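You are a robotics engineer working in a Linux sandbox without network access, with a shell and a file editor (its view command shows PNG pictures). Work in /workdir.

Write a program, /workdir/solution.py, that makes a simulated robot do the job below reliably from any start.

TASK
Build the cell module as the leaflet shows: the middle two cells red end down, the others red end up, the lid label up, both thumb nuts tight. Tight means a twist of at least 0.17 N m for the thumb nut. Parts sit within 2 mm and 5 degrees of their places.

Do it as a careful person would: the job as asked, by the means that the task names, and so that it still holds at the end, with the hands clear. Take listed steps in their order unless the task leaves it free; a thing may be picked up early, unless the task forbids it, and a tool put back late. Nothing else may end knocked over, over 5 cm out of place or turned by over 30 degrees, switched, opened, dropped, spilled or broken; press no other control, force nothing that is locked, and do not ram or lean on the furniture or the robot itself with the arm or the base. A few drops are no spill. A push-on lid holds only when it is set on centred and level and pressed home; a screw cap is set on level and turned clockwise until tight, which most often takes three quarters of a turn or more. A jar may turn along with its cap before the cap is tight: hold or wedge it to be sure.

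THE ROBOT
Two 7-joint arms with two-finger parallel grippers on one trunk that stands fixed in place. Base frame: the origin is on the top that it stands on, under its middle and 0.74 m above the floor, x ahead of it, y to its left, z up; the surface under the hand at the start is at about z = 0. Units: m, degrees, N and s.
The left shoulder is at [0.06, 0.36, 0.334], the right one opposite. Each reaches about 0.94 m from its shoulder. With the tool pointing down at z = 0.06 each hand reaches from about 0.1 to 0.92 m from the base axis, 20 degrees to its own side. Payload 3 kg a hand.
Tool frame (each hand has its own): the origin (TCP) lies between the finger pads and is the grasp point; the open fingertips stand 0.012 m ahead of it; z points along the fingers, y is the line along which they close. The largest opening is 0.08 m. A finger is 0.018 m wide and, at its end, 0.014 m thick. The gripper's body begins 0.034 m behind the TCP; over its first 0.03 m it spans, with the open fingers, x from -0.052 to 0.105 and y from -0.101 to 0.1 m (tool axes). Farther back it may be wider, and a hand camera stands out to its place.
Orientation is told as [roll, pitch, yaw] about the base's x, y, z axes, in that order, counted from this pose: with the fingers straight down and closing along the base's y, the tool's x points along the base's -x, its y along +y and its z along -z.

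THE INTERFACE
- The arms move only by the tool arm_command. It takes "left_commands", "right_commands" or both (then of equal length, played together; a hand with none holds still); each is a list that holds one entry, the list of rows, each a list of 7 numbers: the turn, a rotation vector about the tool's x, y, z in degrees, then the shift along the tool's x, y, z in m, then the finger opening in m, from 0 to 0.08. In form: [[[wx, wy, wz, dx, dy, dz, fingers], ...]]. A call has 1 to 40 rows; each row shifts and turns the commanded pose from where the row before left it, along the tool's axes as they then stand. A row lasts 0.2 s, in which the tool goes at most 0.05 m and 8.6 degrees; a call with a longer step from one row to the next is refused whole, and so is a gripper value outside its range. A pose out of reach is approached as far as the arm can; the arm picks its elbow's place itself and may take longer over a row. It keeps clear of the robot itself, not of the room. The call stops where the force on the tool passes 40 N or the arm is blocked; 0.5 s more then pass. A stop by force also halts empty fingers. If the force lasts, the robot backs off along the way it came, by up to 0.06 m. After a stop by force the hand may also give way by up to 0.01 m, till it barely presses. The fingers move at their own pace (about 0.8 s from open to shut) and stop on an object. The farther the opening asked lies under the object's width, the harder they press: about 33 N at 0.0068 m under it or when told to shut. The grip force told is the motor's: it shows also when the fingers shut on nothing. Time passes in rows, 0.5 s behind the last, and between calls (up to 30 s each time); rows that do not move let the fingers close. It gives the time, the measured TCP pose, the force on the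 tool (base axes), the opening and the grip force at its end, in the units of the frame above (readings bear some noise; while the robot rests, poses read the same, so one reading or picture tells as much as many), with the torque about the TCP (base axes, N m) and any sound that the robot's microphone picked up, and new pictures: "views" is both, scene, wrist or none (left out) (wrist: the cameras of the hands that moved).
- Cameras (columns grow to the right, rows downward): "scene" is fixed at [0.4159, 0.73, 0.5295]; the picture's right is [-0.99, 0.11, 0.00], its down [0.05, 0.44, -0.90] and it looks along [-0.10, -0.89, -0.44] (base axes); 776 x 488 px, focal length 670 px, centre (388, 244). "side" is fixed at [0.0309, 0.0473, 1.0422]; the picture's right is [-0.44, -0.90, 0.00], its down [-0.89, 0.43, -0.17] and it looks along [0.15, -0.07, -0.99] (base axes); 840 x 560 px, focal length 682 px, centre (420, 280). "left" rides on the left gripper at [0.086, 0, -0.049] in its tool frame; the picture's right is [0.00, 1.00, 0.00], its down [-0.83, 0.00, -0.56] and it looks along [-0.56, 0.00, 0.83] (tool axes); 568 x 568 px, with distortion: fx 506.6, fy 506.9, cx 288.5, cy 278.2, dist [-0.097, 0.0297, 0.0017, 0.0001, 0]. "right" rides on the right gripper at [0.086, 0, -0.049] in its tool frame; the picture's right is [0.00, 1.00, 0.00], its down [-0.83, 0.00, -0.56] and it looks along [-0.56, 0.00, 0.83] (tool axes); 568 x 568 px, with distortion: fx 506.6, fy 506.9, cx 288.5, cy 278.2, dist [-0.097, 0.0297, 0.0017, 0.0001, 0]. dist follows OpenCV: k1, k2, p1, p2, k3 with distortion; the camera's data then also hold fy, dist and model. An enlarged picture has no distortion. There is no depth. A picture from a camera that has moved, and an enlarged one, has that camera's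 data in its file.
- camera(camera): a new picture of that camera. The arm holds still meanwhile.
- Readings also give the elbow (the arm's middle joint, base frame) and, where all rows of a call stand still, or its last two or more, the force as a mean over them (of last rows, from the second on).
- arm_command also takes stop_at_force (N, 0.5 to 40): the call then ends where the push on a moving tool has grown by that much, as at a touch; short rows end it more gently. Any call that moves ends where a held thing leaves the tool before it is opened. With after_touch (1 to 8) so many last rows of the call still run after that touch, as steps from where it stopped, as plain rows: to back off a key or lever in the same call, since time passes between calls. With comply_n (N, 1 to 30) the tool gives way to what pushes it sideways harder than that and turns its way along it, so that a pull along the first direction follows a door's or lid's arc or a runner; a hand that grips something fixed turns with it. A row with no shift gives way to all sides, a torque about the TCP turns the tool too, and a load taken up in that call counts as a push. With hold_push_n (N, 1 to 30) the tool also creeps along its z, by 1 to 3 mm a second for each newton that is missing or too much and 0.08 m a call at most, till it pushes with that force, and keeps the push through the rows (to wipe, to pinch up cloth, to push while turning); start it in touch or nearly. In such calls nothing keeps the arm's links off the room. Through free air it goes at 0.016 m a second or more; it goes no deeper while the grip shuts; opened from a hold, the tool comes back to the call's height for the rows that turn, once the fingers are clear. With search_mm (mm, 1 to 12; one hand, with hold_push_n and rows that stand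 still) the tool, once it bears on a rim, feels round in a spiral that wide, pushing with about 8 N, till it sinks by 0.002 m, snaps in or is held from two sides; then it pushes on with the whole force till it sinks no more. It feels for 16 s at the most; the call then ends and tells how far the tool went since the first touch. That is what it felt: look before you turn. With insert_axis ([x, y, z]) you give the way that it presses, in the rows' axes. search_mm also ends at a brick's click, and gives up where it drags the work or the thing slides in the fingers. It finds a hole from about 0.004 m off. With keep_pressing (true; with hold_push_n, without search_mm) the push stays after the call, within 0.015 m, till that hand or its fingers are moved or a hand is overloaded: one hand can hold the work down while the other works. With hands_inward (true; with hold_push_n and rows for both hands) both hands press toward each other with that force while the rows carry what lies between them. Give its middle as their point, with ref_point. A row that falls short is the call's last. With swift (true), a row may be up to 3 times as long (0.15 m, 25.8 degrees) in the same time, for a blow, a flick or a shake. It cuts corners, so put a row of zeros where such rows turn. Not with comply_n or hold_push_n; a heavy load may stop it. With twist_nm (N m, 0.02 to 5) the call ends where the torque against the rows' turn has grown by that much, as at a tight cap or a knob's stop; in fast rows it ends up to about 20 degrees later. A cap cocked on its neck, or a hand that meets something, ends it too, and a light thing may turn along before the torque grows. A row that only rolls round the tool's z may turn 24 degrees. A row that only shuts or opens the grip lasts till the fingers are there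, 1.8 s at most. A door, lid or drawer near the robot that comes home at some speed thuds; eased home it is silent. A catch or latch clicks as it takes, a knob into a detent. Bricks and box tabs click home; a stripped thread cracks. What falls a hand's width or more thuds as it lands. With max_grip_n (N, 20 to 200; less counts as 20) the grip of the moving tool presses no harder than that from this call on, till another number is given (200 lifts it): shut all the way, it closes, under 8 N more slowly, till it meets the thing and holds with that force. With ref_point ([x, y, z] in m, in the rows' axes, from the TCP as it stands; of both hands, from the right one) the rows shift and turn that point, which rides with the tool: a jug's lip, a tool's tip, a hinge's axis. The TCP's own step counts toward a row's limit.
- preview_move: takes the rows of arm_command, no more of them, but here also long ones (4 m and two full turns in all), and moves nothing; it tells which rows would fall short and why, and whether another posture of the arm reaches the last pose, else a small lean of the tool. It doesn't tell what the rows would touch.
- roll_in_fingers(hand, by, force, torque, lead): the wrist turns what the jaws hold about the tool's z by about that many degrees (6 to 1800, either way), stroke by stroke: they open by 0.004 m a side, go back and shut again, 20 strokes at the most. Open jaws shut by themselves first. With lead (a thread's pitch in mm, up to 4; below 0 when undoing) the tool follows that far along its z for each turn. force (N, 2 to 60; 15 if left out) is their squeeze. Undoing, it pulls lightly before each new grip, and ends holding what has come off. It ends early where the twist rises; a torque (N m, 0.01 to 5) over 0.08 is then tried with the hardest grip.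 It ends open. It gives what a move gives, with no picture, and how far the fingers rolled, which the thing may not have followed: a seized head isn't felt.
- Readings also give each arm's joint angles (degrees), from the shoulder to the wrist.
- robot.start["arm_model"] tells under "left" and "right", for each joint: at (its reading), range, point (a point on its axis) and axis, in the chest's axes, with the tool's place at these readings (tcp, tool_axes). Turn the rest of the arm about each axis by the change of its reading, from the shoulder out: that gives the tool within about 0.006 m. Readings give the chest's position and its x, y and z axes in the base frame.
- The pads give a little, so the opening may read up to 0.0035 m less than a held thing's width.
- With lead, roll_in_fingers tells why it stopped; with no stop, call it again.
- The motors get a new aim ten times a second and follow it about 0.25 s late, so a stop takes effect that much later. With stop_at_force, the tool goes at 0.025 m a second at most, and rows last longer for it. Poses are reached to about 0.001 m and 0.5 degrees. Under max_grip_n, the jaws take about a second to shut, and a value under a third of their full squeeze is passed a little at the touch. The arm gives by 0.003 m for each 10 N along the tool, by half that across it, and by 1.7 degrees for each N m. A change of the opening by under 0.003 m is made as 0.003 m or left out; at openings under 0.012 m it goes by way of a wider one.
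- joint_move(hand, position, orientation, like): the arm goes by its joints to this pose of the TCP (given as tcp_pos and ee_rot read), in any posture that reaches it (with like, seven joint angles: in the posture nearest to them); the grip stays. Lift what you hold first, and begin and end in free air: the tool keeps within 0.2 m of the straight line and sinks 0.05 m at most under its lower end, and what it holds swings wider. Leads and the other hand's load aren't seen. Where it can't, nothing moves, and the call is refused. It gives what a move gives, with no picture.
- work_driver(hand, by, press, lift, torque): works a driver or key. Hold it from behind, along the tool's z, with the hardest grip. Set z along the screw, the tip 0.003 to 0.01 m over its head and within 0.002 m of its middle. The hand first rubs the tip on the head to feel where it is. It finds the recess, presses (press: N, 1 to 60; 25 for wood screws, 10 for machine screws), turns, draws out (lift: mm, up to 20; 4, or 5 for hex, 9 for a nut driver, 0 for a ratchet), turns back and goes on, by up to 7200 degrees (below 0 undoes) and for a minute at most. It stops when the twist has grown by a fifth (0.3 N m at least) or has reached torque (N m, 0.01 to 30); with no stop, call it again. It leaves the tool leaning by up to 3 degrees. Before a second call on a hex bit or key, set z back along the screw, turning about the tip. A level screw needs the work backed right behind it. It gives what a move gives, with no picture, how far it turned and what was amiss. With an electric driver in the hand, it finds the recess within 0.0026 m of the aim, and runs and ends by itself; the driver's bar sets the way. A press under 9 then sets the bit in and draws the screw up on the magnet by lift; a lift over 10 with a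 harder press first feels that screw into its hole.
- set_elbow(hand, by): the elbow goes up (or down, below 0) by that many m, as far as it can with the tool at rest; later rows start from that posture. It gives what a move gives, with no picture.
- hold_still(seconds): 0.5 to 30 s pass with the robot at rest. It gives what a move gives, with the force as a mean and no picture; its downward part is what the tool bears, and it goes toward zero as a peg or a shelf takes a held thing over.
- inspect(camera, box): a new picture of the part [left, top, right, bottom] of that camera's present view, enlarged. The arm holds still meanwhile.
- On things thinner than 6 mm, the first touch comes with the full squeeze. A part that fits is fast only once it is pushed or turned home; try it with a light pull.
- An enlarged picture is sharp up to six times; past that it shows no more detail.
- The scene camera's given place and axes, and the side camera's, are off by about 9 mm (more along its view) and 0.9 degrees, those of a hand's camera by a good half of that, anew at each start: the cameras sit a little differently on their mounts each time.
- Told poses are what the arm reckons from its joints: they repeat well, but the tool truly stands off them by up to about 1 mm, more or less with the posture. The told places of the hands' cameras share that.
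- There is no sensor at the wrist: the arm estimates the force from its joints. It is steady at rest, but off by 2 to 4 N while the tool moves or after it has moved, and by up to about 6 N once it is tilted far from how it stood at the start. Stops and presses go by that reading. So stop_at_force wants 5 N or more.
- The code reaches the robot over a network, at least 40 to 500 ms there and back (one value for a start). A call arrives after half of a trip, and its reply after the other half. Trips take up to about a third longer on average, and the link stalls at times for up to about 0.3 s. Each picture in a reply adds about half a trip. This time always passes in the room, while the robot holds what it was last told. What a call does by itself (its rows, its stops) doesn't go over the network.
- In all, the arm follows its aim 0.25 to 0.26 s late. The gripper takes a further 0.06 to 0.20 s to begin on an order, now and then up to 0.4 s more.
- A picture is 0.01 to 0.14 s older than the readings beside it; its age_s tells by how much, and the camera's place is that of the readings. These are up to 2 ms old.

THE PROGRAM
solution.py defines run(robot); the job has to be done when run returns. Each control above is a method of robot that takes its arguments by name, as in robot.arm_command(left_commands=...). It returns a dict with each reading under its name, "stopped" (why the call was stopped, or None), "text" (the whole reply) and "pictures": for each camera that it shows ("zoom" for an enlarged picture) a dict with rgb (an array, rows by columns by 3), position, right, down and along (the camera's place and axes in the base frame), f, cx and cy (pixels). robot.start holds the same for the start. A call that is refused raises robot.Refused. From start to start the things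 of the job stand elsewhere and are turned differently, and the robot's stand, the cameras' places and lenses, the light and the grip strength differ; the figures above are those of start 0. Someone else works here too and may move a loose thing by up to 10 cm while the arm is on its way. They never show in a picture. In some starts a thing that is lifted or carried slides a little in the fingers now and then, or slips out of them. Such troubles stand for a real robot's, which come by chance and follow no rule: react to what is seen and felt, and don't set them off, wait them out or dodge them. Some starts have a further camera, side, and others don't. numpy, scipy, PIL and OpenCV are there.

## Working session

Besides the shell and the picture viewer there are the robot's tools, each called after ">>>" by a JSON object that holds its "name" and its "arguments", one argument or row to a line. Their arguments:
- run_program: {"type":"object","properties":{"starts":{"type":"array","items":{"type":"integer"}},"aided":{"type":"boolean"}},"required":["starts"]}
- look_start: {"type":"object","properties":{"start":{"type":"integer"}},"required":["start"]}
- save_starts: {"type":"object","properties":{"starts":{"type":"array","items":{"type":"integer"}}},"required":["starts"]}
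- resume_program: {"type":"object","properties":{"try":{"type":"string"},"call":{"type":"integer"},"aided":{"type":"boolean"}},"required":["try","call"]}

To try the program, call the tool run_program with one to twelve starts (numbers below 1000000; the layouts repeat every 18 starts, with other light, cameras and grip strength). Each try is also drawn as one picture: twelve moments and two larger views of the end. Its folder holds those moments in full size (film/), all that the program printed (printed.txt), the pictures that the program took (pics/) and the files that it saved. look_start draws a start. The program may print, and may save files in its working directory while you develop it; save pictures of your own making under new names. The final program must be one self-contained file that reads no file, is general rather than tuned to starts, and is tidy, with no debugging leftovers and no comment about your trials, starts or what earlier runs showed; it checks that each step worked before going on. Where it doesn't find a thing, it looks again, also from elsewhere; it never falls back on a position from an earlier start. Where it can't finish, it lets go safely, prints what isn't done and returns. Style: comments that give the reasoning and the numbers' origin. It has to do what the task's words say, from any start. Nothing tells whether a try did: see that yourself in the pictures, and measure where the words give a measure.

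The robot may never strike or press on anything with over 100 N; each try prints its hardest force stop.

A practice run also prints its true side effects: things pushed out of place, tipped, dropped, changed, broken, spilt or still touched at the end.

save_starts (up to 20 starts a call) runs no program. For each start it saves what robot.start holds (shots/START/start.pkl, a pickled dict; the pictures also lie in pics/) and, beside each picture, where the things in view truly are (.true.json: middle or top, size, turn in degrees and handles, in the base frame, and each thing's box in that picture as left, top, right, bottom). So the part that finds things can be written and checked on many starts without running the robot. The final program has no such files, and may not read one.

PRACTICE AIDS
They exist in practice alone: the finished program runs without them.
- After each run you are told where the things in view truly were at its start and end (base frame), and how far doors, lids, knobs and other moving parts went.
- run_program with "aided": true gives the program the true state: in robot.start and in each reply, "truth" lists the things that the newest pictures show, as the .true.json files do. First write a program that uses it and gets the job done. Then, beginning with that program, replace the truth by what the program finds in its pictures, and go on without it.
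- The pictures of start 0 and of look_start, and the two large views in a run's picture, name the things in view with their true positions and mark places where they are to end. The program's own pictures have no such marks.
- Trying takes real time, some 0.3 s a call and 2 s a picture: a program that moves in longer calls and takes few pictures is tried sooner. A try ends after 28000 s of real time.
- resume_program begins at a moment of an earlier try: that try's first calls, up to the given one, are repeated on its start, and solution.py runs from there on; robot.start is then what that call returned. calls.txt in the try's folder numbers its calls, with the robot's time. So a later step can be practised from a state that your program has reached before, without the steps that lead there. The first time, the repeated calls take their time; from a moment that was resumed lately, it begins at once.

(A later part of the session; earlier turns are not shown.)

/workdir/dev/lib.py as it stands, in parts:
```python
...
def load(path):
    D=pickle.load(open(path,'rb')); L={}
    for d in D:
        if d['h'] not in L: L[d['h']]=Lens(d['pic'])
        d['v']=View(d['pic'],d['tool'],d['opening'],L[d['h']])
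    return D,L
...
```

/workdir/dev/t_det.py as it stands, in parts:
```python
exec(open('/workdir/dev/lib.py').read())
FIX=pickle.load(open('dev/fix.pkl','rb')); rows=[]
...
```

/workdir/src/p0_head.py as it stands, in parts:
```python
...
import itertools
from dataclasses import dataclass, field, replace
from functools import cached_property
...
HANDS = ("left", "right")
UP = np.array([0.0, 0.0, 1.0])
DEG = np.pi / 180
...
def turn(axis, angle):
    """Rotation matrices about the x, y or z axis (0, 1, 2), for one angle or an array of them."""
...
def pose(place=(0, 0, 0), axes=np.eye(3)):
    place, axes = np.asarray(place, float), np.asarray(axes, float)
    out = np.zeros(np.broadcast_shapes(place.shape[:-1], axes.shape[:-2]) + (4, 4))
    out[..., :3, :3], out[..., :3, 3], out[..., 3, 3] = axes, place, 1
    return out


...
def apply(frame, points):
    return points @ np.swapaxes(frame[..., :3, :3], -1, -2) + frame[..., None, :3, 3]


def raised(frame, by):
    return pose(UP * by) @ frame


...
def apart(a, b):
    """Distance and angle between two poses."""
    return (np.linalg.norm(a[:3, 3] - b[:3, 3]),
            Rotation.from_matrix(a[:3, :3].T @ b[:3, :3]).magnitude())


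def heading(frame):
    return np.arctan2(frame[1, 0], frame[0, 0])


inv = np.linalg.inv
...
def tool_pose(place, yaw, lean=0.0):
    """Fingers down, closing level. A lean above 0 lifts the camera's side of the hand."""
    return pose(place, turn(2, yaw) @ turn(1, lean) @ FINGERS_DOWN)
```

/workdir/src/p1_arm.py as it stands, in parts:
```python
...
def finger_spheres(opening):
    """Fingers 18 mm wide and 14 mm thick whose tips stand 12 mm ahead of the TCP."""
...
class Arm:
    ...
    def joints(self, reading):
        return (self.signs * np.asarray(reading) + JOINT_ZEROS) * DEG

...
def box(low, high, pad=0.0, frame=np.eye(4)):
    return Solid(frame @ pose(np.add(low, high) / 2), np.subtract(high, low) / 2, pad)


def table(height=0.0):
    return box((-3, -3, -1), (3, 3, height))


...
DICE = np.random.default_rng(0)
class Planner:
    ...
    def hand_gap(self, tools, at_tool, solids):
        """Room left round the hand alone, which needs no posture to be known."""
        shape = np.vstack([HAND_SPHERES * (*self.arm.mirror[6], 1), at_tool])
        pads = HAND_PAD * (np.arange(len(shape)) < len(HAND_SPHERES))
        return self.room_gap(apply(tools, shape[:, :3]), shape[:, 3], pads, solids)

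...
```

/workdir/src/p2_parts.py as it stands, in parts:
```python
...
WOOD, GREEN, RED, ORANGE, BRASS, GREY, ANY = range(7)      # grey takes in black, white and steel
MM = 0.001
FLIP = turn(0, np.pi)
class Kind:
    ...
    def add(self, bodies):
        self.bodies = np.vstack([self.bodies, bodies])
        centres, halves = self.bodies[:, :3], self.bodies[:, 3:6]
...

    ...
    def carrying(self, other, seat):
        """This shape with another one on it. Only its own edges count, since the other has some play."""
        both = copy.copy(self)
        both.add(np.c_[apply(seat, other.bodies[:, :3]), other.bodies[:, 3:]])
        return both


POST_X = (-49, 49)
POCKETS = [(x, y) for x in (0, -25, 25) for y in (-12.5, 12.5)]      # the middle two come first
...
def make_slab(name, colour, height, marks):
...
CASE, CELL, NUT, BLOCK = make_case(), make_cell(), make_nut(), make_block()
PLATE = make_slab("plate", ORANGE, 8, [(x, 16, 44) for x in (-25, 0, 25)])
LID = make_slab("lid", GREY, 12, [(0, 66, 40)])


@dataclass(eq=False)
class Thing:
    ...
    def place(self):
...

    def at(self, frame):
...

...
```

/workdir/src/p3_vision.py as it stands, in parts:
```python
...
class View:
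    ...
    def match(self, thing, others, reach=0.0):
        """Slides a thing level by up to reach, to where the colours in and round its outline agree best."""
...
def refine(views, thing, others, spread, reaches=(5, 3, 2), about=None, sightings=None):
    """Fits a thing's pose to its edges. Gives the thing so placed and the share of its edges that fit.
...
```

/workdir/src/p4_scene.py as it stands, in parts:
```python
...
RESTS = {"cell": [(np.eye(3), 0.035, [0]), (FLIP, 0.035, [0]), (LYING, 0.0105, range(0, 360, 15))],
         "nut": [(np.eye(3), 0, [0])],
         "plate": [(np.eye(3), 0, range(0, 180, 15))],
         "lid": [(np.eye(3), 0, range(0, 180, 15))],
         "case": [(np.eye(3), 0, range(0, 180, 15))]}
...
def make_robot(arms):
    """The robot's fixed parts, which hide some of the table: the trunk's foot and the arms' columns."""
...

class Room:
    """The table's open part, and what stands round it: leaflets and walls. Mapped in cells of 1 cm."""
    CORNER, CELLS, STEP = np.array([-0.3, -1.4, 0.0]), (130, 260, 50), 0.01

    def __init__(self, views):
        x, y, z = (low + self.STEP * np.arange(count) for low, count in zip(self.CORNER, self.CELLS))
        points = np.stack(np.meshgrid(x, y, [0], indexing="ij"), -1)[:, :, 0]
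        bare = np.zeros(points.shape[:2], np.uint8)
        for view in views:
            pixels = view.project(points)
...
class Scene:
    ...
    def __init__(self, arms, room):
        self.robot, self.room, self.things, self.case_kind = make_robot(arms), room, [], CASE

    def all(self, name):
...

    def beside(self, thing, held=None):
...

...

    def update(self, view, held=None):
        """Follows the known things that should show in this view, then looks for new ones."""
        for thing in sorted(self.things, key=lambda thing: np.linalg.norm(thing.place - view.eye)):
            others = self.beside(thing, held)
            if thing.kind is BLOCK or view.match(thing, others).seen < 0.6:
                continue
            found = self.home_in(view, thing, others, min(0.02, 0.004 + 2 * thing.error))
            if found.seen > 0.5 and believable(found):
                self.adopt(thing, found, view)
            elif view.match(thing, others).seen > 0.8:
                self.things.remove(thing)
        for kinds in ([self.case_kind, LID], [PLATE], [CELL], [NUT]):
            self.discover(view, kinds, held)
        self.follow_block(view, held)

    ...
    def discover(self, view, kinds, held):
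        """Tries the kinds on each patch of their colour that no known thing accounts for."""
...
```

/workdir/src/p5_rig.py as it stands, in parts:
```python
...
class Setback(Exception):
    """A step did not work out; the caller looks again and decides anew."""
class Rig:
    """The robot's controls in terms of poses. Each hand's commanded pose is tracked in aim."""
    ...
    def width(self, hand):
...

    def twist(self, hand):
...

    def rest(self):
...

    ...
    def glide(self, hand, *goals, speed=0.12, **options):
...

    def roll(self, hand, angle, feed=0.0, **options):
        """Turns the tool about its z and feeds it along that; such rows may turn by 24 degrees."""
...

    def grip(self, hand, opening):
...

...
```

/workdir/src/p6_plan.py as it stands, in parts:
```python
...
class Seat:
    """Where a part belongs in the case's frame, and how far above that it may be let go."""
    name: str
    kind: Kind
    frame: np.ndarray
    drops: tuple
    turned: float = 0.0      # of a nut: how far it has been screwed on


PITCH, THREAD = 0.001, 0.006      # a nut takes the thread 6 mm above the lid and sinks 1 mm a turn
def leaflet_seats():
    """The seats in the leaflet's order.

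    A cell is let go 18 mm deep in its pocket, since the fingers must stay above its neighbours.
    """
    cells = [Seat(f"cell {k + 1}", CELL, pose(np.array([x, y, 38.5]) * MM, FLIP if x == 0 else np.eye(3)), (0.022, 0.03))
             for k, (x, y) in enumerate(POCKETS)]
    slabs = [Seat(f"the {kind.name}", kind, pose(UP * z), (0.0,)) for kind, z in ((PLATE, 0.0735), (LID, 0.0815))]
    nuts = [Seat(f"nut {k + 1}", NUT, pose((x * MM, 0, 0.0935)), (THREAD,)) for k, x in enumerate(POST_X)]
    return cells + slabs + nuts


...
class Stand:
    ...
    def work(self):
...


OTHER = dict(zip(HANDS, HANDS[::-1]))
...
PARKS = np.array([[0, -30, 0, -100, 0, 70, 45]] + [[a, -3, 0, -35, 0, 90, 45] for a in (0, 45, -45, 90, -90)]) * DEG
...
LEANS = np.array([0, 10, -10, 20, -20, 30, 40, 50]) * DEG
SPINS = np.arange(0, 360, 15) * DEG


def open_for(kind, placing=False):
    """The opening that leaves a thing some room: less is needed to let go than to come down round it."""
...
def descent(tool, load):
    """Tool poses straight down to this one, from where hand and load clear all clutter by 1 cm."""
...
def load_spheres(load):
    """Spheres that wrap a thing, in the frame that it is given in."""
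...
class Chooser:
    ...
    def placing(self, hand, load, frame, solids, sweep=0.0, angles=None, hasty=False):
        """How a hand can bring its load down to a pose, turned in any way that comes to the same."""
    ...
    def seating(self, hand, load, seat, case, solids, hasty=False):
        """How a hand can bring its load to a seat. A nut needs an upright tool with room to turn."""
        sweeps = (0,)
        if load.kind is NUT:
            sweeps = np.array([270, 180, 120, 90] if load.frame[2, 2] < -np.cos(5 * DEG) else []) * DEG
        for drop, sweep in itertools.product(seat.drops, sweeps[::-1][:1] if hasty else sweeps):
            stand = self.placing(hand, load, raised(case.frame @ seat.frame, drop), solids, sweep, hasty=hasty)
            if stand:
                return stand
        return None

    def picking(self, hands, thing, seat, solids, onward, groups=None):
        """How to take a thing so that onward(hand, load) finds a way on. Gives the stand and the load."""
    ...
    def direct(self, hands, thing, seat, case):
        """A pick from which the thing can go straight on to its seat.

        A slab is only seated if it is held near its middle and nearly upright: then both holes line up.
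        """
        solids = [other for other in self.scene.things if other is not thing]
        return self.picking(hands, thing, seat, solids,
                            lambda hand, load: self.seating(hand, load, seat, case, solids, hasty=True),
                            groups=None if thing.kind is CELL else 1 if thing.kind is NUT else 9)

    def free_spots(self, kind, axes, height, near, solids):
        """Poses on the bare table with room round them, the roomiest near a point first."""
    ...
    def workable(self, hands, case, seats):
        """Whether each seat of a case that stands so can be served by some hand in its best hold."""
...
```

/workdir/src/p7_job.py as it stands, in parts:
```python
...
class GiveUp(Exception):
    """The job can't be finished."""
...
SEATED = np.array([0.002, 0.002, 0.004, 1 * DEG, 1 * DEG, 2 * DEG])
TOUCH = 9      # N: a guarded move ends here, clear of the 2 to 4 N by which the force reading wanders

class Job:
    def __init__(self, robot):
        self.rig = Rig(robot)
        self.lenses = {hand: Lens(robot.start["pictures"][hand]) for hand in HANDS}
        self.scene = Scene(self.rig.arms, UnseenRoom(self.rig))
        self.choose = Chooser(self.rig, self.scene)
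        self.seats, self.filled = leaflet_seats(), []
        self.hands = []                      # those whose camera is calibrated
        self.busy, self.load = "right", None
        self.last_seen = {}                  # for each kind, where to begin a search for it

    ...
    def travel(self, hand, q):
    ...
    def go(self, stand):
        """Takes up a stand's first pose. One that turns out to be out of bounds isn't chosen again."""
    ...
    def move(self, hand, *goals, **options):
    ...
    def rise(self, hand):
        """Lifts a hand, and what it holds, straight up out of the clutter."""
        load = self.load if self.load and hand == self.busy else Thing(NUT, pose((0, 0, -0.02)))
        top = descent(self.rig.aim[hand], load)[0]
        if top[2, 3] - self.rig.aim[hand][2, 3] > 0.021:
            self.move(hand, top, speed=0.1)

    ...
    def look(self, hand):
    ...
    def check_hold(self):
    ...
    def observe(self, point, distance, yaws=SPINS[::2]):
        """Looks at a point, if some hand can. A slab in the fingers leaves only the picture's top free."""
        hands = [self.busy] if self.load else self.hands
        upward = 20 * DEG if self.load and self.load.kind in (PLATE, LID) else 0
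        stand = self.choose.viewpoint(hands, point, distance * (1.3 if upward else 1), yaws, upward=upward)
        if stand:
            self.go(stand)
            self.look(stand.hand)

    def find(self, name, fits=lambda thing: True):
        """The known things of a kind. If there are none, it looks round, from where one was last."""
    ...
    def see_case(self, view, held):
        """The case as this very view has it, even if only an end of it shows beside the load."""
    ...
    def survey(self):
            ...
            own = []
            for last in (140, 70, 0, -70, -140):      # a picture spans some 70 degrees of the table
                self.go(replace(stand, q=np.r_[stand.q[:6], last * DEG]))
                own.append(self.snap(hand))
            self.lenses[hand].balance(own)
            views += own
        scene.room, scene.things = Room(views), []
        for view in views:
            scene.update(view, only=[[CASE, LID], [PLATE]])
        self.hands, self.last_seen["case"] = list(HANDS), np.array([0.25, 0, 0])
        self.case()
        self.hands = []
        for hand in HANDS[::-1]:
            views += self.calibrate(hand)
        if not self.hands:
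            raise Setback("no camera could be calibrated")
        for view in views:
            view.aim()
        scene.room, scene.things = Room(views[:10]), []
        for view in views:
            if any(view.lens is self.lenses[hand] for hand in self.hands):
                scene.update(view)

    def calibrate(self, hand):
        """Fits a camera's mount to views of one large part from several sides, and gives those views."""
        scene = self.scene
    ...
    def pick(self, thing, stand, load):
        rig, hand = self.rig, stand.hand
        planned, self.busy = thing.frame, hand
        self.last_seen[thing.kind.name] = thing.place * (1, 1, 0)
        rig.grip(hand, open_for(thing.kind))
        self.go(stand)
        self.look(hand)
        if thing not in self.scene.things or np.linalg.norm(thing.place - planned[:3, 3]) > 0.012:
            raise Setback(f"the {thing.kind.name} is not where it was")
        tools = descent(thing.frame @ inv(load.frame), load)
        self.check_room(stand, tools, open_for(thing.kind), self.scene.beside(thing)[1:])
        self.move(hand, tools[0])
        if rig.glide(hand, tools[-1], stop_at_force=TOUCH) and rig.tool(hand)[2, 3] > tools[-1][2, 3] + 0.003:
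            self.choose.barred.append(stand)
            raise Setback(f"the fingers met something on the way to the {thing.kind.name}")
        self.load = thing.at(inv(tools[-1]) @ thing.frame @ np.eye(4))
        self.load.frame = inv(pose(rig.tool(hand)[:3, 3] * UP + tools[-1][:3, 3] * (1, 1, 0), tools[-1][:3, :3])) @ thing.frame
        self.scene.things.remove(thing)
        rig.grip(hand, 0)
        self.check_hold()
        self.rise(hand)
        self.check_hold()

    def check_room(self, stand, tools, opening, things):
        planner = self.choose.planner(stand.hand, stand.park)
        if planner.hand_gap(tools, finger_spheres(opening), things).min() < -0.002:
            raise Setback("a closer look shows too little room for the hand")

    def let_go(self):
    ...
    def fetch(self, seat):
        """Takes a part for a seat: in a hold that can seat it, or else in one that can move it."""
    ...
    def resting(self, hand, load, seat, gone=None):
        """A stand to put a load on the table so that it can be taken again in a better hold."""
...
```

```bash
cd /workdir && python3 - <<'EOF'
import re
def sub(path, old, new):
    s=open(path).read(); assert s.count(old)==1,(path,old,s.count(old)); open(path,'w').write(s.replace(old,new))
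sub('src/p0_head.py','from dataclasses import dataclass, field, replace','from dataclasses import dataclass, replace')
sub('src/p2_parts.py','''        """This shape with another one on it. Only its own edges count, since the other has some play."""
        both = copy.copy(self)
        both.add(np.c_[apply(seat, other.bodies[:, :3]), other.bodies[:, 3:]])
        return both
''','''        """This shape with another one on it. A slab hides most of it, and so lends it edges and colour."""
        both = copy.copy(self)
        both.add(np.c_[apply(seat, other.bodies[:, :3]), other.bodies[:, 3:]])
        if not other.is_round:
            both.edges = np.vstack([self.edges, np.c_[apply(seat, other.edges[:, :3]), other.edges[:, 3:]]])
            both.colour = other.colour
        return both
''')
sub('src/p4_scene.py','''class Room:
''','''class UnseenRoom:
    """What is allowed for before the first look round: a leaflet anywhere ahead, and walls as near as
    they can be, which is just beyond the arms as they stand or the room that they need to turn in."""

    def __init__(self, rig):
        spheres = [arm.spheres(rig.joints(hand), finger_spheres(0.08)) for hand, arm in rig.arms.items()]
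        far = max(0.62, *((centres[:, 0] + radii).max() for centres, radii, _ in spheres))
        wide = max(0.51, *((np.abs(centres[:, 1]) + radii).max() for centres, radii, _ in spheres))
        right = max(0.51, (spheres[1][1] - spheres[1][0][:, 1]).max())
        self.solids = [box((0.3, -3, -1), (3, 3, 0.29)), box((far, -3, -1), (3, 3, 3)),
                       box((-3, -3, -1), (3, -right, 3)), box((-3, wide, -1), (3, 3, 3))]


class Room:
''')
sub('src/p4_scene.py','''        self.robot, self.room, self.things, self.case_kind = make_robot(arms), room, [], CASE
''','''        self.robot, self.room, self.things = make_robot(arms), room, []
        self.kinds = [CASE, LID, PLATE, CELL, NUT]      # those that are looked for

    def build_up(self, seats):
        """From now on the case is taken to carry the parts of these seats."""
        self.kinds[0] = CASE
        for seat in seats:
            self.kinds[0] = self.kinds[0].carrying(seat.kind, seat.frame)
        for case in self.all("case"):
            case.kind = self.kinds[0]
''')
sub('src/p4_scene.py','''    def update(self, view, held=None):
''','''    def update(self, view, held=None, colours=(GREY, ORANGE, GREEN, BRASS)):
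''')
sub('src/p4_scene.py','''        for kinds in ([self.case_kind, LID], [PLATE], [CELL], [NUT]):
            self.discover(view, kinds, held)
''','''        for colour in colours:
            self.discover(view, [kind for kind in self.kinds if kind.colour == colour], held)
''')
sub('src/p7_job.py','scene.update(view, only=[[CASE, LID], [PLATE]])','scene.update(view, colours=(GREY, ORANGE))')
sub('src/p7_job.py','''        self.load = thing.at(inv(tools[-1]) @ thing.frame @ np.eye(4))
        self.load.frame = inv(pose(rig.tool(hand)[:3, 3] * UP + tools[-1][:3, 3] * (1, 1, 0), tools[-1][:3, :3])) @ thing.frame
        self.scene.things.remove(thing)
''','''        self.load = thing.at(load.frame)
        self.scene.things.remove(thing)
''')
sub('src/p7_job.py','''    def check_room(self, stand, tools, opening, things):
        planner = self.choose.planner(stand.hand, stand.park)
        if planner.hand_gap(tools, finger_spheres(opening), things).min() < -0.002:
''','''    def check_room(self, stand, tools, at_tool, things):
        if self.choose.planner(stand.hand, stand.park).hand_gap(tools, at_tool, things).min() < -0.002:
''')
sub('src/p7_job.py','self.check_room(stand, tools, open_for(thing.kind), self.scene.beside(thing)[1:])','self.check_room(stand, tools, finger_spheres(open_for(thing.kind)), self.scene.beside(thing)[1:])')
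sub('src/p6_plan.py','''    """Where a part belongs in the case's frame, and how far above that it may be let go."""
    name: str
    kind: Kind
    frame: np.ndarray
    drops: tuple
''','''    """Where a part belongs in the case's frame, and heights above that: where it meets its pocket
    or the posts, and where it may be let go."""
    name: str
    kind: Kind
    frame: np.ndarray
    entry: float
    drops: tuple
''')
sub('src/p6_plan.py','''    cells = [Seat(f"cell {k + 1}", CELL, pose(np.array([x, y, 38.5]) * MM, FLIP if x == 0 else np.eye(3)), (0.022, 0.03))
             for k, (x, y) in enumerate(POCKETS)]
    slabs = [Seat(f"the {kind.name}", kind, pose(UP * z), (0.0,)) for kind, z in ((PLATE, 0.0735), (LID, 0.0815))]
    nuts = [Seat(f"nut {k + 1}", NUT, pose((x * MM, 0, 0.0935)), (THREAD,)) for k, x in enumerate(POST_X)]
''','''    cells = [Seat(f"cell {k + 1}", CELL, pose(np.array([x, y, 38.5]) * MM, FLIP if x == 0 else np.eye(3)),
                  0.04, (0.022, 0.03)) for k, (x, y) in enumerate(POCKETS)]
    slabs = [Seat(f"the {kind.name}", kind, pose(UP * z), 0.1025 - z, (0.0,))
             for kind, z in ((PLATE, 0.0735), (LID, 0.0815))]
    nuts = [Seat(f"nut {k + 1}", NUT, pose((x * MM, 0, 0.0935)), 0.009, (THREAD,)) for k, x in enumerate(POST_X)]
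''')
sub('src/p6_plan.py','''        """How a hand can bring its load to a seat. A nut needs an upright tool with room to turn."""
        sweeps = (0,)
        if load.kind is NUT:
            sweeps = np.array([270, 180, 120, 90] if load.frame[2, 2] < -np.cos(5 * DEG) else []) * DEG
        for drop, sweep in itertools.product(seat.drops, sweeps[::-1][:1] if hasty else sweeps):
''','''        """How a hand can bring its load to a seat.

        A nut needs an upright tool with room to turn. A slab that is held by an end sags between the pads.
        """
        if load.kind is NUT and load.frame[2, 2] > -np.cos(5 * DEG) or load.kind in SLABS and (
                np.linalg.norm(load.place) > 0.036):
            return None
        sweeps = (0,) if load.kind is not NUT else SWEEPS[-1:] if hasty else SWEEPS
        for drop, sweep in itertools.product(seat.drops, sweeps):
''')
sub('src/p6_plan.py','''SPINS = np.arange(0, 360, 15) * DEG
''','''SPINS = np.arange(0, 360, 15) * DEG
SWEEPS = np.array([270, 180, 120, 75]) * DEG      # strokes for a nut, the longest that fits first
''')
sub('src/p2_parts.py','''LID = make_slab("lid", GREY, 12, [(0, 66, 40)])
''','''LID = make_slab("lid", GREY, 12, [(0, 66, 40)])
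SLABS = (PLATE, LID)
''')
sub('src/p7_job.py','self.load.kind in (PLATE, LID)','self.load.kind in SLABS')
sub('src/p6_plan.py','''        """A pick from which the thing can go straight on to its seat.

        A slab is only seated if it is held near its middle and nearly upright: then both holes line up.
        """
''','''        """A pick from which the thing can go straight on to its seat."""
''')
sub('src/p6_plan.py','''groups=None if thing.kind is CELL else 1 if thing.kind is NUT else 9)''','''groups=None if thing.kind is CELL else 1 if thing.kind is NUT else 14)''')
EOF
cat >> src/p7_job.py <<'EOF'

    def set_down(self, stand):
        if not stand:
            raise GiveUp(f"there is no place to put the {self.load.kind.name} down")
        hand, kind, frame = stand.hand, self.load.kind, stand.work @ self.load.frame
        self.go(stand)
        self.look(hand)
        tools = descent(frame @ inv(self.load.frame), self.load)
        self.check_room(stand, tools, np.vstack([finger_spheres(open_for(kind, True)), load_spheres(self.load)]),
                        self.scene.things)
        self.move(hand, tools[0])
        if not self.lower(hand, tools[-1], 0.006):
            self.choose.barred.append(stand)
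            raise Setback(f"the {kind.name} met something above the table")
        self.scene.things.append(Thing(kind, frame, 0.004))
        self.last_seen[kind.name] = frame[:3, 3] * (1, 1, 0)
        self.let_go()
        self.look(hand)

    def lower(self, hand, tool, within):
        """Feels its way down to 1 mm past a pose, for a light touch. Tells whether it got near enough."""
        self.rig.glide(hand, raised(tool, -0.001), stop_at_force=TOUCH)
        self.check_hold()
        return self.rig.tool(hand)[2, 3] < tool[2, 3] + within

    def deliver(self, seat):
        """Brings the load to its seat, or else to the table for a better hold. Tells whether it is seated."""
        rig, hand, case = self.rig, self.busy, self.case()
        stand = self.choose.seating(hand, self.load, seat, case, self.scene.things)
        if not stand:
            self.set_down(self.resting(hand, self.load, seat))
            return False
        goal = inv(case.frame) @ stand.work @ self.load.frame
        to_entry = seat.frame[2, 3] + seat.entry + 0.005 - goal[2, 3]

        def aim():
            tool = self.see_case(*self.look(hand)).frame @ goal @ inv(self.load.frame)
            if np.greater(apart(tool, stand.work), (0.012, 8 * DEG)).any():
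                raise Setback(f"the case or the {seat.kind.name} has shifted")
            return tool

        self.go(stand)
        tool = aim()
        self.move(hand, raised(tool, rig.aim[hand][2, 3] - tool[2, 3]))
        # After a miss it tries again 1.2 mm to each side; the bevels catch a part from about 1.5 mm off.
        for aside in np.array([(0, 0, 0), (0, 0, 0), (1, 0, 0), (-1, 0, 0), (0, 1, 0), (0, -1, 0)]) * 0.0012:
            if rig.aim[hand][2, 3] < tool[2, 3] + to_entry:
                self.move(hand, raised(rig.aim[hand], tool[2, 3] + to_entry - rig.aim[hand][2, 3]), speed=0.04)
            elif rig.glide(hand, raised(tool, to_entry), stop_at_force=TOUCH):
                raise Setback(f"the {seat.kind.name} met something above its seat")
            tool = pose(stand.work[:3, :3] @ aside) @ aim()
            self.move(hand, raised(tool, to_entry))
            if self.lower(hand, tool, 0.0017 if seat.kind is NUT else 0.004):
                break
        else:
            self.choose.barred.append(stand)
            raise Setback(f"{seat.name} does not go in")
        if seat.kind is NUT:
            seat.turned = self.stroke(hand, stand.sweep)
        self.scene.build_up([*self.filled, seat])
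        self.let_go()
        return True

    def sits(self, seat, within):
        """Whether a look shows a part at its seat, no higher than by so much."""
        for distance in (0.17, 0.2, 0.25):
            view = self.observe(self.case().place + UP * 0.07, distance, DICE.permutation(SPINS)[:12])
            case = self.case()
            self.scene.build_up([other for other in self.filled if other is not seat])
            others, part = self.scene.beside(None), Thing(seat.kind, case.frame @ seat.frame)
            found, support = refine([view], part, others, SEATED, (10, 6, 4, 3, 2)) if view else (part, 0)
            good = support > 0.25 and view.match(found, others).score > 0.5 and found.place[2] - part.place[2] < within
            self.scene.build_up([*self.filled, seat])
            if good:
                return True
        self.scene.build_up(self.filled)
        return False

    # ---- screwing

    def stroke(self, hand, angle, **options):
        """Turns the held nut clockwise, following its thread. Gives how far the tool turned."""
        rig, before = self.rig, self.rig.aim[hand]
        if rig.roll(hand, angle, PITCH * angle / (2 * np.pi), **options):
            return (heading(before) - heading(rig.tool(hand)) + 10 * DEG) % (2 * np.pi) - 10 * DEG
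        return angle

    def tighten(self, seat):
        """Runs a started nut down in long strokes, then twists it in short ones till the pads slip."""
        rig, opening = self.rig, open_for(NUT, True)

        def over(case, yaw):
            # The fingertips stay 6 mm above the lid and still have 7 mm of the wheel when it is down.
            return tool_pose((case.frame @ seat.frame)[:3, 3] + UP * 0.018, yaw)

        case = self.case()
        for sweep in SWEEPS:
            stands = [self.choose.stand(hand, [descent(over(case, yaw), NO_LOAD) for yaw in SPINS], opening,
                                        self.scene.beside(case)[1:], sweep) for hand in self.hands]
            if any(stands):
                break
        else:
            raise GiveUp(f"no hand has room to turn {seat.name}")
        stand = min(filter(None, stands), key=lambda stand: stand.cost)
        hand = self.busy = stand.hand
        rig.grip(hand, opening)
        self.go(stand)
        start = over(self.see_case(*self.look(hand)), heading(stand.work) + np.pi)
        if apart(start, stand.work)[0] > 0.012:
            raise Setback("the case has shifted")
        self.move(hand, descent(start, NO_LOAD)[0])
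        self.move(hand, start, stop_at_force=TOUCH)

        def take():
            rig.grip(hand, 0)
            if abs(rig.width(hand) - NUT.width) > 0.002:
                raise Setback(f"{seat.name} is not between the fingers")

        def go_back(angle):
            rig.grip(hand, opening)
            if rig.roll(hand, -angle, rig.aim[hand][2, 3] - start[2, 3]):
                raise Setback("the hand could not turn back")

        down = 2 * np.pi * THREAD / PITCH
        # The last 120 degrees are left out: the case would spin along if the nut came down unpressed.
        while (angle := min(sweep, down - 120 * DEG - seat.turned)) > 10 * DEG:
            take()
            turned = self.stroke(hand, angle, twist_nm=0.3)
            seat.turned += turned
            go_back(turned)
            if turned < min(angle, 45 * DEG):
                break
        firm = 0
        for _ in range(16):
            take()
            # 4 mm against the arm's give make a push of 13 N, under which the case grips the table.
            self.move(hand, raised(start, -0.005))
            rig.rest()
            loose = rig.twist(hand)
            turned = self.stroke(hand, 45 * DEG)
            seat.turned += turned
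            firm = firm + 1 if rig.twist(hand) - loose > TIGHT else 0
            go_back(turned)
            if firm > 1 and seat.turned > down + 45 * DEG:
                self.rise(hand)
                return
        raise Setback(f"{seat.name} does not come tight")

    # ---- the whole

    def insist(self, step, what):
        """Repeats a step till it tells that it is done, and picks itself up after each setback."""
        troubled = False
        for _ in range(12):
            try:
                if troubled:
                    self.recover()
                troubled = False
                if step():
                    return
            except Setback as setback:
                print(f"{what}: {setback}; trying again")
                troubled = True
        raise GiveUp(f"{what} failed again and again")

    def recover(self):
        """Gets the working hand aloft, with its load if it still has that."""
        rig, hand = self.rig, self.busy
        rig.rest()
        if self.load and abs(rig.width(hand) - self.load.kind.width) > 0.004:
            self.last_seen[self.load.kind.name], self.load = rig.tool(hand)[:3, 3] * (1, 1, 0), None
        if not self.load and rig.opening[hand] == 0:
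            rig.grip(hand, rig.width(hand) + 0.007)
        self.rise(hand)

    def make_room(self):
        """Moves the empty case out to where the hands can work on it, unless it stands there."""
        if not self.load:
            case = self.case()
            if self.choose.workable(self.hands, case, self.seats):
                return True
            plan = self.choose.picking(self.hands, case, None, self.scene.beside(case)[1:],
                                       lambda hand, load: self.resting(hand, load, None, case))
            if not plan:
                return True      # a leaning hand may still manage
            self.pick(case, *plan)
        self.set_down(self.resting(self.busy, self.load, None))
        return False

    def fill(self, seat):
        if not self.load:
            self.fetch(seat)
        if not self.deliver(seat):
            return False
        if not self.sits(seat, seat.entry if seat.kind is NUT else 0.004):
            raise Setback("the part is not in its seat")
        self.filled.append(seat)
        return True

    def screw_down(self, seat):
        self.tighten(seat)
        if not self.sits(seat, 0.002):
            raise Setback("the nut is not down")
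        return True

    def build(self):
        self.insist(self.survey, "looking round")
        self.insist(self.make_room, "the case")
        for seat in self.seats:
            self.insist(lambda: self.fill(seat), seat.name)
            if seat.kind is NUT:
                self.insist(lambda: self.screw_down(seat), seat.name)
            self.done.append(seat)

    def withdraw(self):
        """Puts down whatever is still held and folds both arms away."""
        if self.load:
            hand, kind, things = self.busy, self.load.kind, self.scene.things
            axes, height, _ = RESTS[kind.name][0]
            spots = self.choose.free_spots(kind, axes, height, self.rig.aim[hand][:3, 3] * (1, 1, 0), things)
            self.set_down(next(filter(None, (self.choose.placing(hand, self.load, f, things) for f in spots)), None))
        for hand in (self.busy, OTHER[self.busy]):
            self.travel(hand, PARKS[0])
        return True


def run(robot):
    job = Job(robot)
    for stage in (job.build, lambda: job.insist(job.withdraw, "clearing the hands")):
        try:
            stage()
        except GiveUp as reason:
            print(f"Giving up: {reason}.")
    left = [seat.name for seat in job.seats if seat not in job.done]
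    print(f"Not done: {', '.join(left)}." if left else "The module is built and both nuts are tight.")
EOF
python3 - <<'EOF'
def sub(path, old, new):
    s=open(path).read(); assert s.count(old)==1,(path,old,s.count(old)); open(path,'w').write(s.replace(old,new))
P='/workdir/src/p7_job.py'
sub(P,'''TOUCH = 9 ''','''NO_LOAD = Thing(NUT, pose((0, 0, -0.02)))      # stands in for a load where there is none: it adds no size
TIGHT = 0.18      # N m: a rise of the twist that tells a nut that is down from one that runs
TOUCH = 9 ''')
sub(P,"else Thing(NUT, pose((0, 0, -0.02)))\n        top","else NO_LOAD\n        top")
sub(P,"self.seats, self.filled = leaflet_seats(), []","self.seats, self.filled, self.done = leaflet_seats(), [], []")
sub(P,'''            self.go(stand)
            self.look(stand.hand)
''','''            self.go(stand)
            return self.look(stand.hand)[0]
        return None
''')
sub(P,'''                scene.update(view)

    def calibrate''','''                scene.update(view)
        return True

    def calibrate''')
EOF
cat > dev/x_log.py <<'EOF'


import pickle, time, traceback, functools
_run = run
def run(robot):
    D = []; t0 = time.process_time(); last = {}
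    KINDS={'cell case':'case','battery cell':'cell','thumb nut':'nut','contact plate':'plate','module lid':'lid','cell block':'block'}
    def nm(t): return t.kind.name+('' if t.kind is not CELL else 'U' if t.frame[2,2]>.9 else 'D' if t.frame[2,2]<-.9 else 'L')
    def mm(v): return '('+','.join('%.1f'%(x*1e3) for x in v)+')'
    def log(job,*a): print('[%.0f|%.0f]'%(job.rig.now['clock'],time.process_time()-t0),*a,flush=True)
    def err(t):
        T=[x for x in last.get('truth') or [] if KINDS.get(x['name'])==t.kind.name]
        if not T: return ''
        c=apply(t.frame,(t.kind if t.kind.name!='case' else CASE).corners).mean(0); x=min(T,key=lambda x:np.linalg.norm(c-x['centre']))
        return ' err'+mm(c-x['centre'])+' tilt %s'%x.get('tilt')+('' if t.kind.is_round else ' dyaw %.1f'%((heading(t.frame)/DEG-x['yaw']+90)%180-90))
    def picture(self,hand):
        self.rest(); r=self.robot.camera(camera=hand); last['truth']=r.get('truth'); p=r['pictures'][hand]
        D.append(dict(h=hand,pic={**p,'rgb':cv2.imencode('.png',p['rgb'])[1]},tool=self.tool(hand),opening=self.width(hand),truth=r.get('truth'),clock=self.now['clock'],q={h:self.joints(h) for h in HANDS},tag='pan' if len(D)<10 else ''))
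        return p
    Rig.picture=picture
    def wrap(cls,name,before=None,after=None):
        f=getattr(cls,name)
        def g(self,*a,**k):
            if before: before(self,*a,**k)
            r=f(self,*a,**k)
            if after: after(self,r,*a,**k)
            return r
        setattr(cls,name,g)
    def snap_state(j,hand):
        last['job']=j
        last['state']=dict(things=[(t.kind.name,t.frame.copy(),t.error,t.trust) for t in j.scene.things],load=j.load and (j.load.kind.name,j.load.frame.copy()),filled=len(j.filled),fix={h:j.lenses[h].fix.copy() for h in HANDS},nb=len(j.scene.kinds[0].bodies))
    wrap(Job,'snap',snap_state,lambda j,r,hand:D[-1].update(last['state']))
    def inv_(j): return ' '.join(sorted('%s(%.0f,%.0f)'%(nm(t),*t.place[:2]*1e3) for t in j.scene.things))
    def st(s):
        w=s.work; return '%s yaw %.0f lean %.0f%s q%s'%(s.hand,(heading(w)/DEG)%360-180,np.arcsin(np.clip(w[2,0],-1,1))/DEG,'' if np.allclose(s.park,PARKS[0]) else ' CANDLE',np.round(s.q/DEG).astype(int).tolist())
    wrap(Job,'survey',None,lambda j,r:log(j,'survey',j.hands,inv_(j),[mm(j.lenses[h].fix[:3]) for h in HANDS]))
    wrap(Job,'pick',lambda j,t,s,l:log(j,'PICK',nm(t),mm(t.place),st(s),'hold',mm(l.place),'#%d'%len(D)),lambda j,r,t,s,l:VERB and log(j,'  held w',j.rig.width(j.busy),j.rig.now[j.busy+'_grip_force']))
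    wrap(Job,'set_down',lambda j,s:s and log(j,'SET_DOWN',mm(s.work[:3,3]),st(s),'#%d'%len(D)))
    def ld(j,r,v):
        F=j.load.frame; z=F[:3,2]*np.sign(F[2,2]+1e-9)
        if VERB: log(j,'  load',mm(F[:3,3]),'tilt %.1f'%(np.arctan2(z[0],z[2])/DEG),'sup %.2f'%j.load.trust,err(r),'#%d'%(len(D)-1))
    wrap(Job,'see_load',None,ld)
    wrap(Job,'see_case',None,lambda j,r,v,h:VERB and log(j,'  case',mm(r.place[:2]),'%.1f'%(heading(r.frame)/DEG),err(r)))
    wrap(Job,'lower',None,lambda j,r,h,t,w:(VERB or not r) and log(j,'  lower',r,'dz %.1f'%((j.rig.tool(h)[2,3]-t[2,3])*1e3),j.rig.now[h+'_ft_force'],j.rig.now['stopped']))
    wrap(Job,'sits',None,lambda j,r,s,w:log(j,'  sits',s.name,r,'#%d'%(len(D)-1)))
    wrap(Job,'observe',None,lambda j,r,p,*a:VERB>1 and log(j,'  observe',mm(p),r is not None,inv_(j)))
    wrap(Job,'tighten',lambda j,s:log(j,'TIGHTEN',s.name,'case %.1f'%(heading(j.case().frame)/DEG)))
    wrap(Job,'stroke',lambda j,h,a,**k:last.update(tw=j.rig.twist(h)),lambda j,r,h,a,**k:log(j,'  stroke %.0f/%.0f'%(r/DEG,a/DEG),'sum %.0f'%(max([0]+[s.turned for s in j.seats if s not in j.done])/DEG),'z %.1f'%(j.rig.tool(h)[2,3]*1e3),'Fz',j.rig.now[h+'_ft_force'][2],'Tz %.2f %+.2f'%(last['tw'],j.rig.twist(h)-last['tw']),j.rig.now['stopped'] or ''))
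    def snd(r,res,*a,**k):
        x=[l for l in r.now['text'].split('\n') if not l.startswith(('left','right','chest','clock','head'))]
        if x or res: print('     ',res and res[:60],str(x)[:200])
    wrap(Rig,'send',None,snd)
    try: _run(robot)
    except Exception: traceback.print_exc(file=__import__('sys').stdout)
    if 'job' in last: log(last['job'],'end',len(D))
    pickle.dump(D,open('data.pkl','wb'))
VERB=1
EOF
python3 - <<'EOF'
p='/workdir/dev/lib.py'; s=open(p).read()
s=s.replace("""    for d in D:
        if d['h'] not in L""","""    for d in D:
        if d['pic']['rgb'].ndim<3: d['pic']['rgb']=cv2.imdecode(d['pic']['rgb'],1)
        if d['h'] not in L""")
open(p,'w').write(s)
EOF
dev/build.sh dev/x_log.py; git add -A src dev/*.py >/dev/null; git commit -qm "first full draft" ; pip list 2>/dev/null | grep -i -E "flake|lint"; df -h /workdir | tail -1
```

```text
1920 solution.py
/dev/vda        252G  1.9G   80G   3% /bash: git: command not found
bash: git: command not found
```

>>> {"name": "run_program", "arguments": {
  "starts": [3],
  "aided": true
}}

```text
start 3: the program ran to its end; ended at 1003 s after 522 calls; force stops 0; side effects: none; picture: runs/010_start3/film.png
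truly, at the start (base frame, m): cell case middle [0.285, -0.055, 0.051], turned -91.0 degrees; battery cell middle [0.101, 0.123, 0.035], turned 79.0 degrees; battery cell middle [0.308, 0.225, 0.041], turned -97.0 degrees; battery cell middle [0.364, 0.269, 0.041], turned -97.0 degrees; battery cell middle [0.302, 0.176, 0.041], turned -97.0 degrees; battery cell middle [0.358, 0.219, 0.041], turned -97.0 degrees; battery cell middle [0.437, 0.116, 0.035], turned 167.0 degrees; contact plate middle [0.21, -0.252, 0.004], turned 65.0 degrees; module lid middle [0.358, -0.243, 0.006], turned 76.0 degrees; thumb nut middle [0.279, 0.093, 0.007], turned -135.0 degrees; thumb nut middle [0.429, 0.012, 0.007], turned 61.0 degrees; leaflet middle [0.59, -0.085, 0.133], turned -89.0 degrees; cell block middle [0.333, 0.222, 0.012], turned -97.0 degrees
truly, at the end (base frame, m): cell case middle [0.287, -0.051, 0.051], turned -87.0 degrees; battery cell middle [0.298, -0.026, 0.039], turned 58.0 degrees; battery cell middle [0.273, -0.027, 0.039], turned 169.0 degrees; battery cell middle [0.274, -0.051, 0.039], turned -143.0 degrees; battery cell middle [0.299, -0.051, 0.039], turned -110.0 degrees; battery cell middle [0.3, -0.076, 0.039], turned 118.0 degrees; battery cell middle [0.275, -0.077, 0.039], turned 81.0 degrees; contact plate middle [0.287, -0.051, 0.078], turned 92.0 degrees; module lid middle [0.287, -0.051, 0.088], turned 92.0 degrees; thumb nut middle [0.28, -0.102, 0.104], turned 8.0 degrees; thumb nut middle [0.294, -0.122, 0.007], turned 106.0 degrees; cell block middle [0.333, 0.222, 0.012], turned -97.0 degrees; leaflet middle [0.59, -0.085, 0.133], turned -89.0 degrees
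,13.6) tilt -0.6 sup 0.54  err(1.3,0.6,-0.3) tilt 1 #88
[965|76]   case (286.1,-50.9) 92.7  err(-0.9,0.1,1.6) tilt 0 dyaw -0.3
      stopped in row 1 (left hand): the force on the tool changed  ["stopped in row 1 (left hand): the force on the tool changed by as much as was asked; the commanded pose now lies on the row's line, as far along as the tool got"]
[969|76]   lower False dz 10.3 [0.3, 0.7, 1.8] stopped in row 1 (left hand): the force on the tool changed by as much as was asked; the commanded pose now lies on the row's line, as far along as the tool got
[972|76]   load (-3.1,0.0,14.7) tilt -1.7 sup 0.54  err(3.4,0.4,-1.8) tilt 0 #89
[972|76]   case (285.9,-51.1) 92.7  err(-1.1,-0.1,1.8) tilt 0 dyaw -0.3
      stopped in row 1 (left hand): the force on the tool changed  ["stopped in row 1 (left hand): the force on the tool changed by as much as was asked; the commanded pose now lies on the row's line, as far along as the tool got"]
[975|76]   lower False dz 8.8 [-0.7, 0.8, 1.2] stopped in row 1 (left hand): the force on the tool changed by as much as was asked; the commanded pose now lies on the row's line, as far along as the tool got
[978|77]   load (-1.4,-0.1,13.6) tilt -1.8 sup 0.54  err(1.7,0.6,-0.5) tilt 0 #90
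[978|77]   case (286.0,-50.9) 92.8  err(-0.9,0.1,2.0) tilt 0 dyaw -0.2
[981|77]   lower True dz 1.1 [-0.8, 1.5, 4.7] None
[985|77]   stroke 270/270 sum 270 z 115.9 Fz 7.1 Tz 0.07 -0.18 
[1001|78]   sits nut 1 False #93
nut 1: the part is not in its seat; trying again
Traceback (most recent call last):
  File "solution.py", line 1916, in run
    try: _run(robot)
         ~~~~^^^^^^^
  File "solution.py", line 1859, in run
    stage()
    ~~~~~^^
  File "solution.py", line 1838, in build
    self.insist(lambda: self.fill(seat), seat.name)
    ~~~~~~~~~~~^^^^^^^^^^^^^^^^^^^^^^^^^^^^^^^^^^^^
  File "solution.py", line 1787, in insist
    if step():
       ~~~~^^
  File "solution.py", line 1838, in <lambda>
    self.insist(lambda: self.fill(seat), seat.name)
                        ~~~~~~~~~^^^^^^
  File "solution.py", line 1821, in fill
    if not self.deliver(seat):
           ~~~~~~~~~~~~^^^^^^
  File "solution.py", line 1657, in deliver
    stand = self.choose.seating(hand, self.load, seat, case, self.scene.things)
  File "solution.py", line 1280, in seating
    if load.kind is NUT and load.frame[2, 2] > -np.cos(5 * DEG) or load.kind in SLABS and (
       ^^^^^^^^^
AttributeError: 'NoneType' object has no attribute 'kind'
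[1003|79] end 94
```

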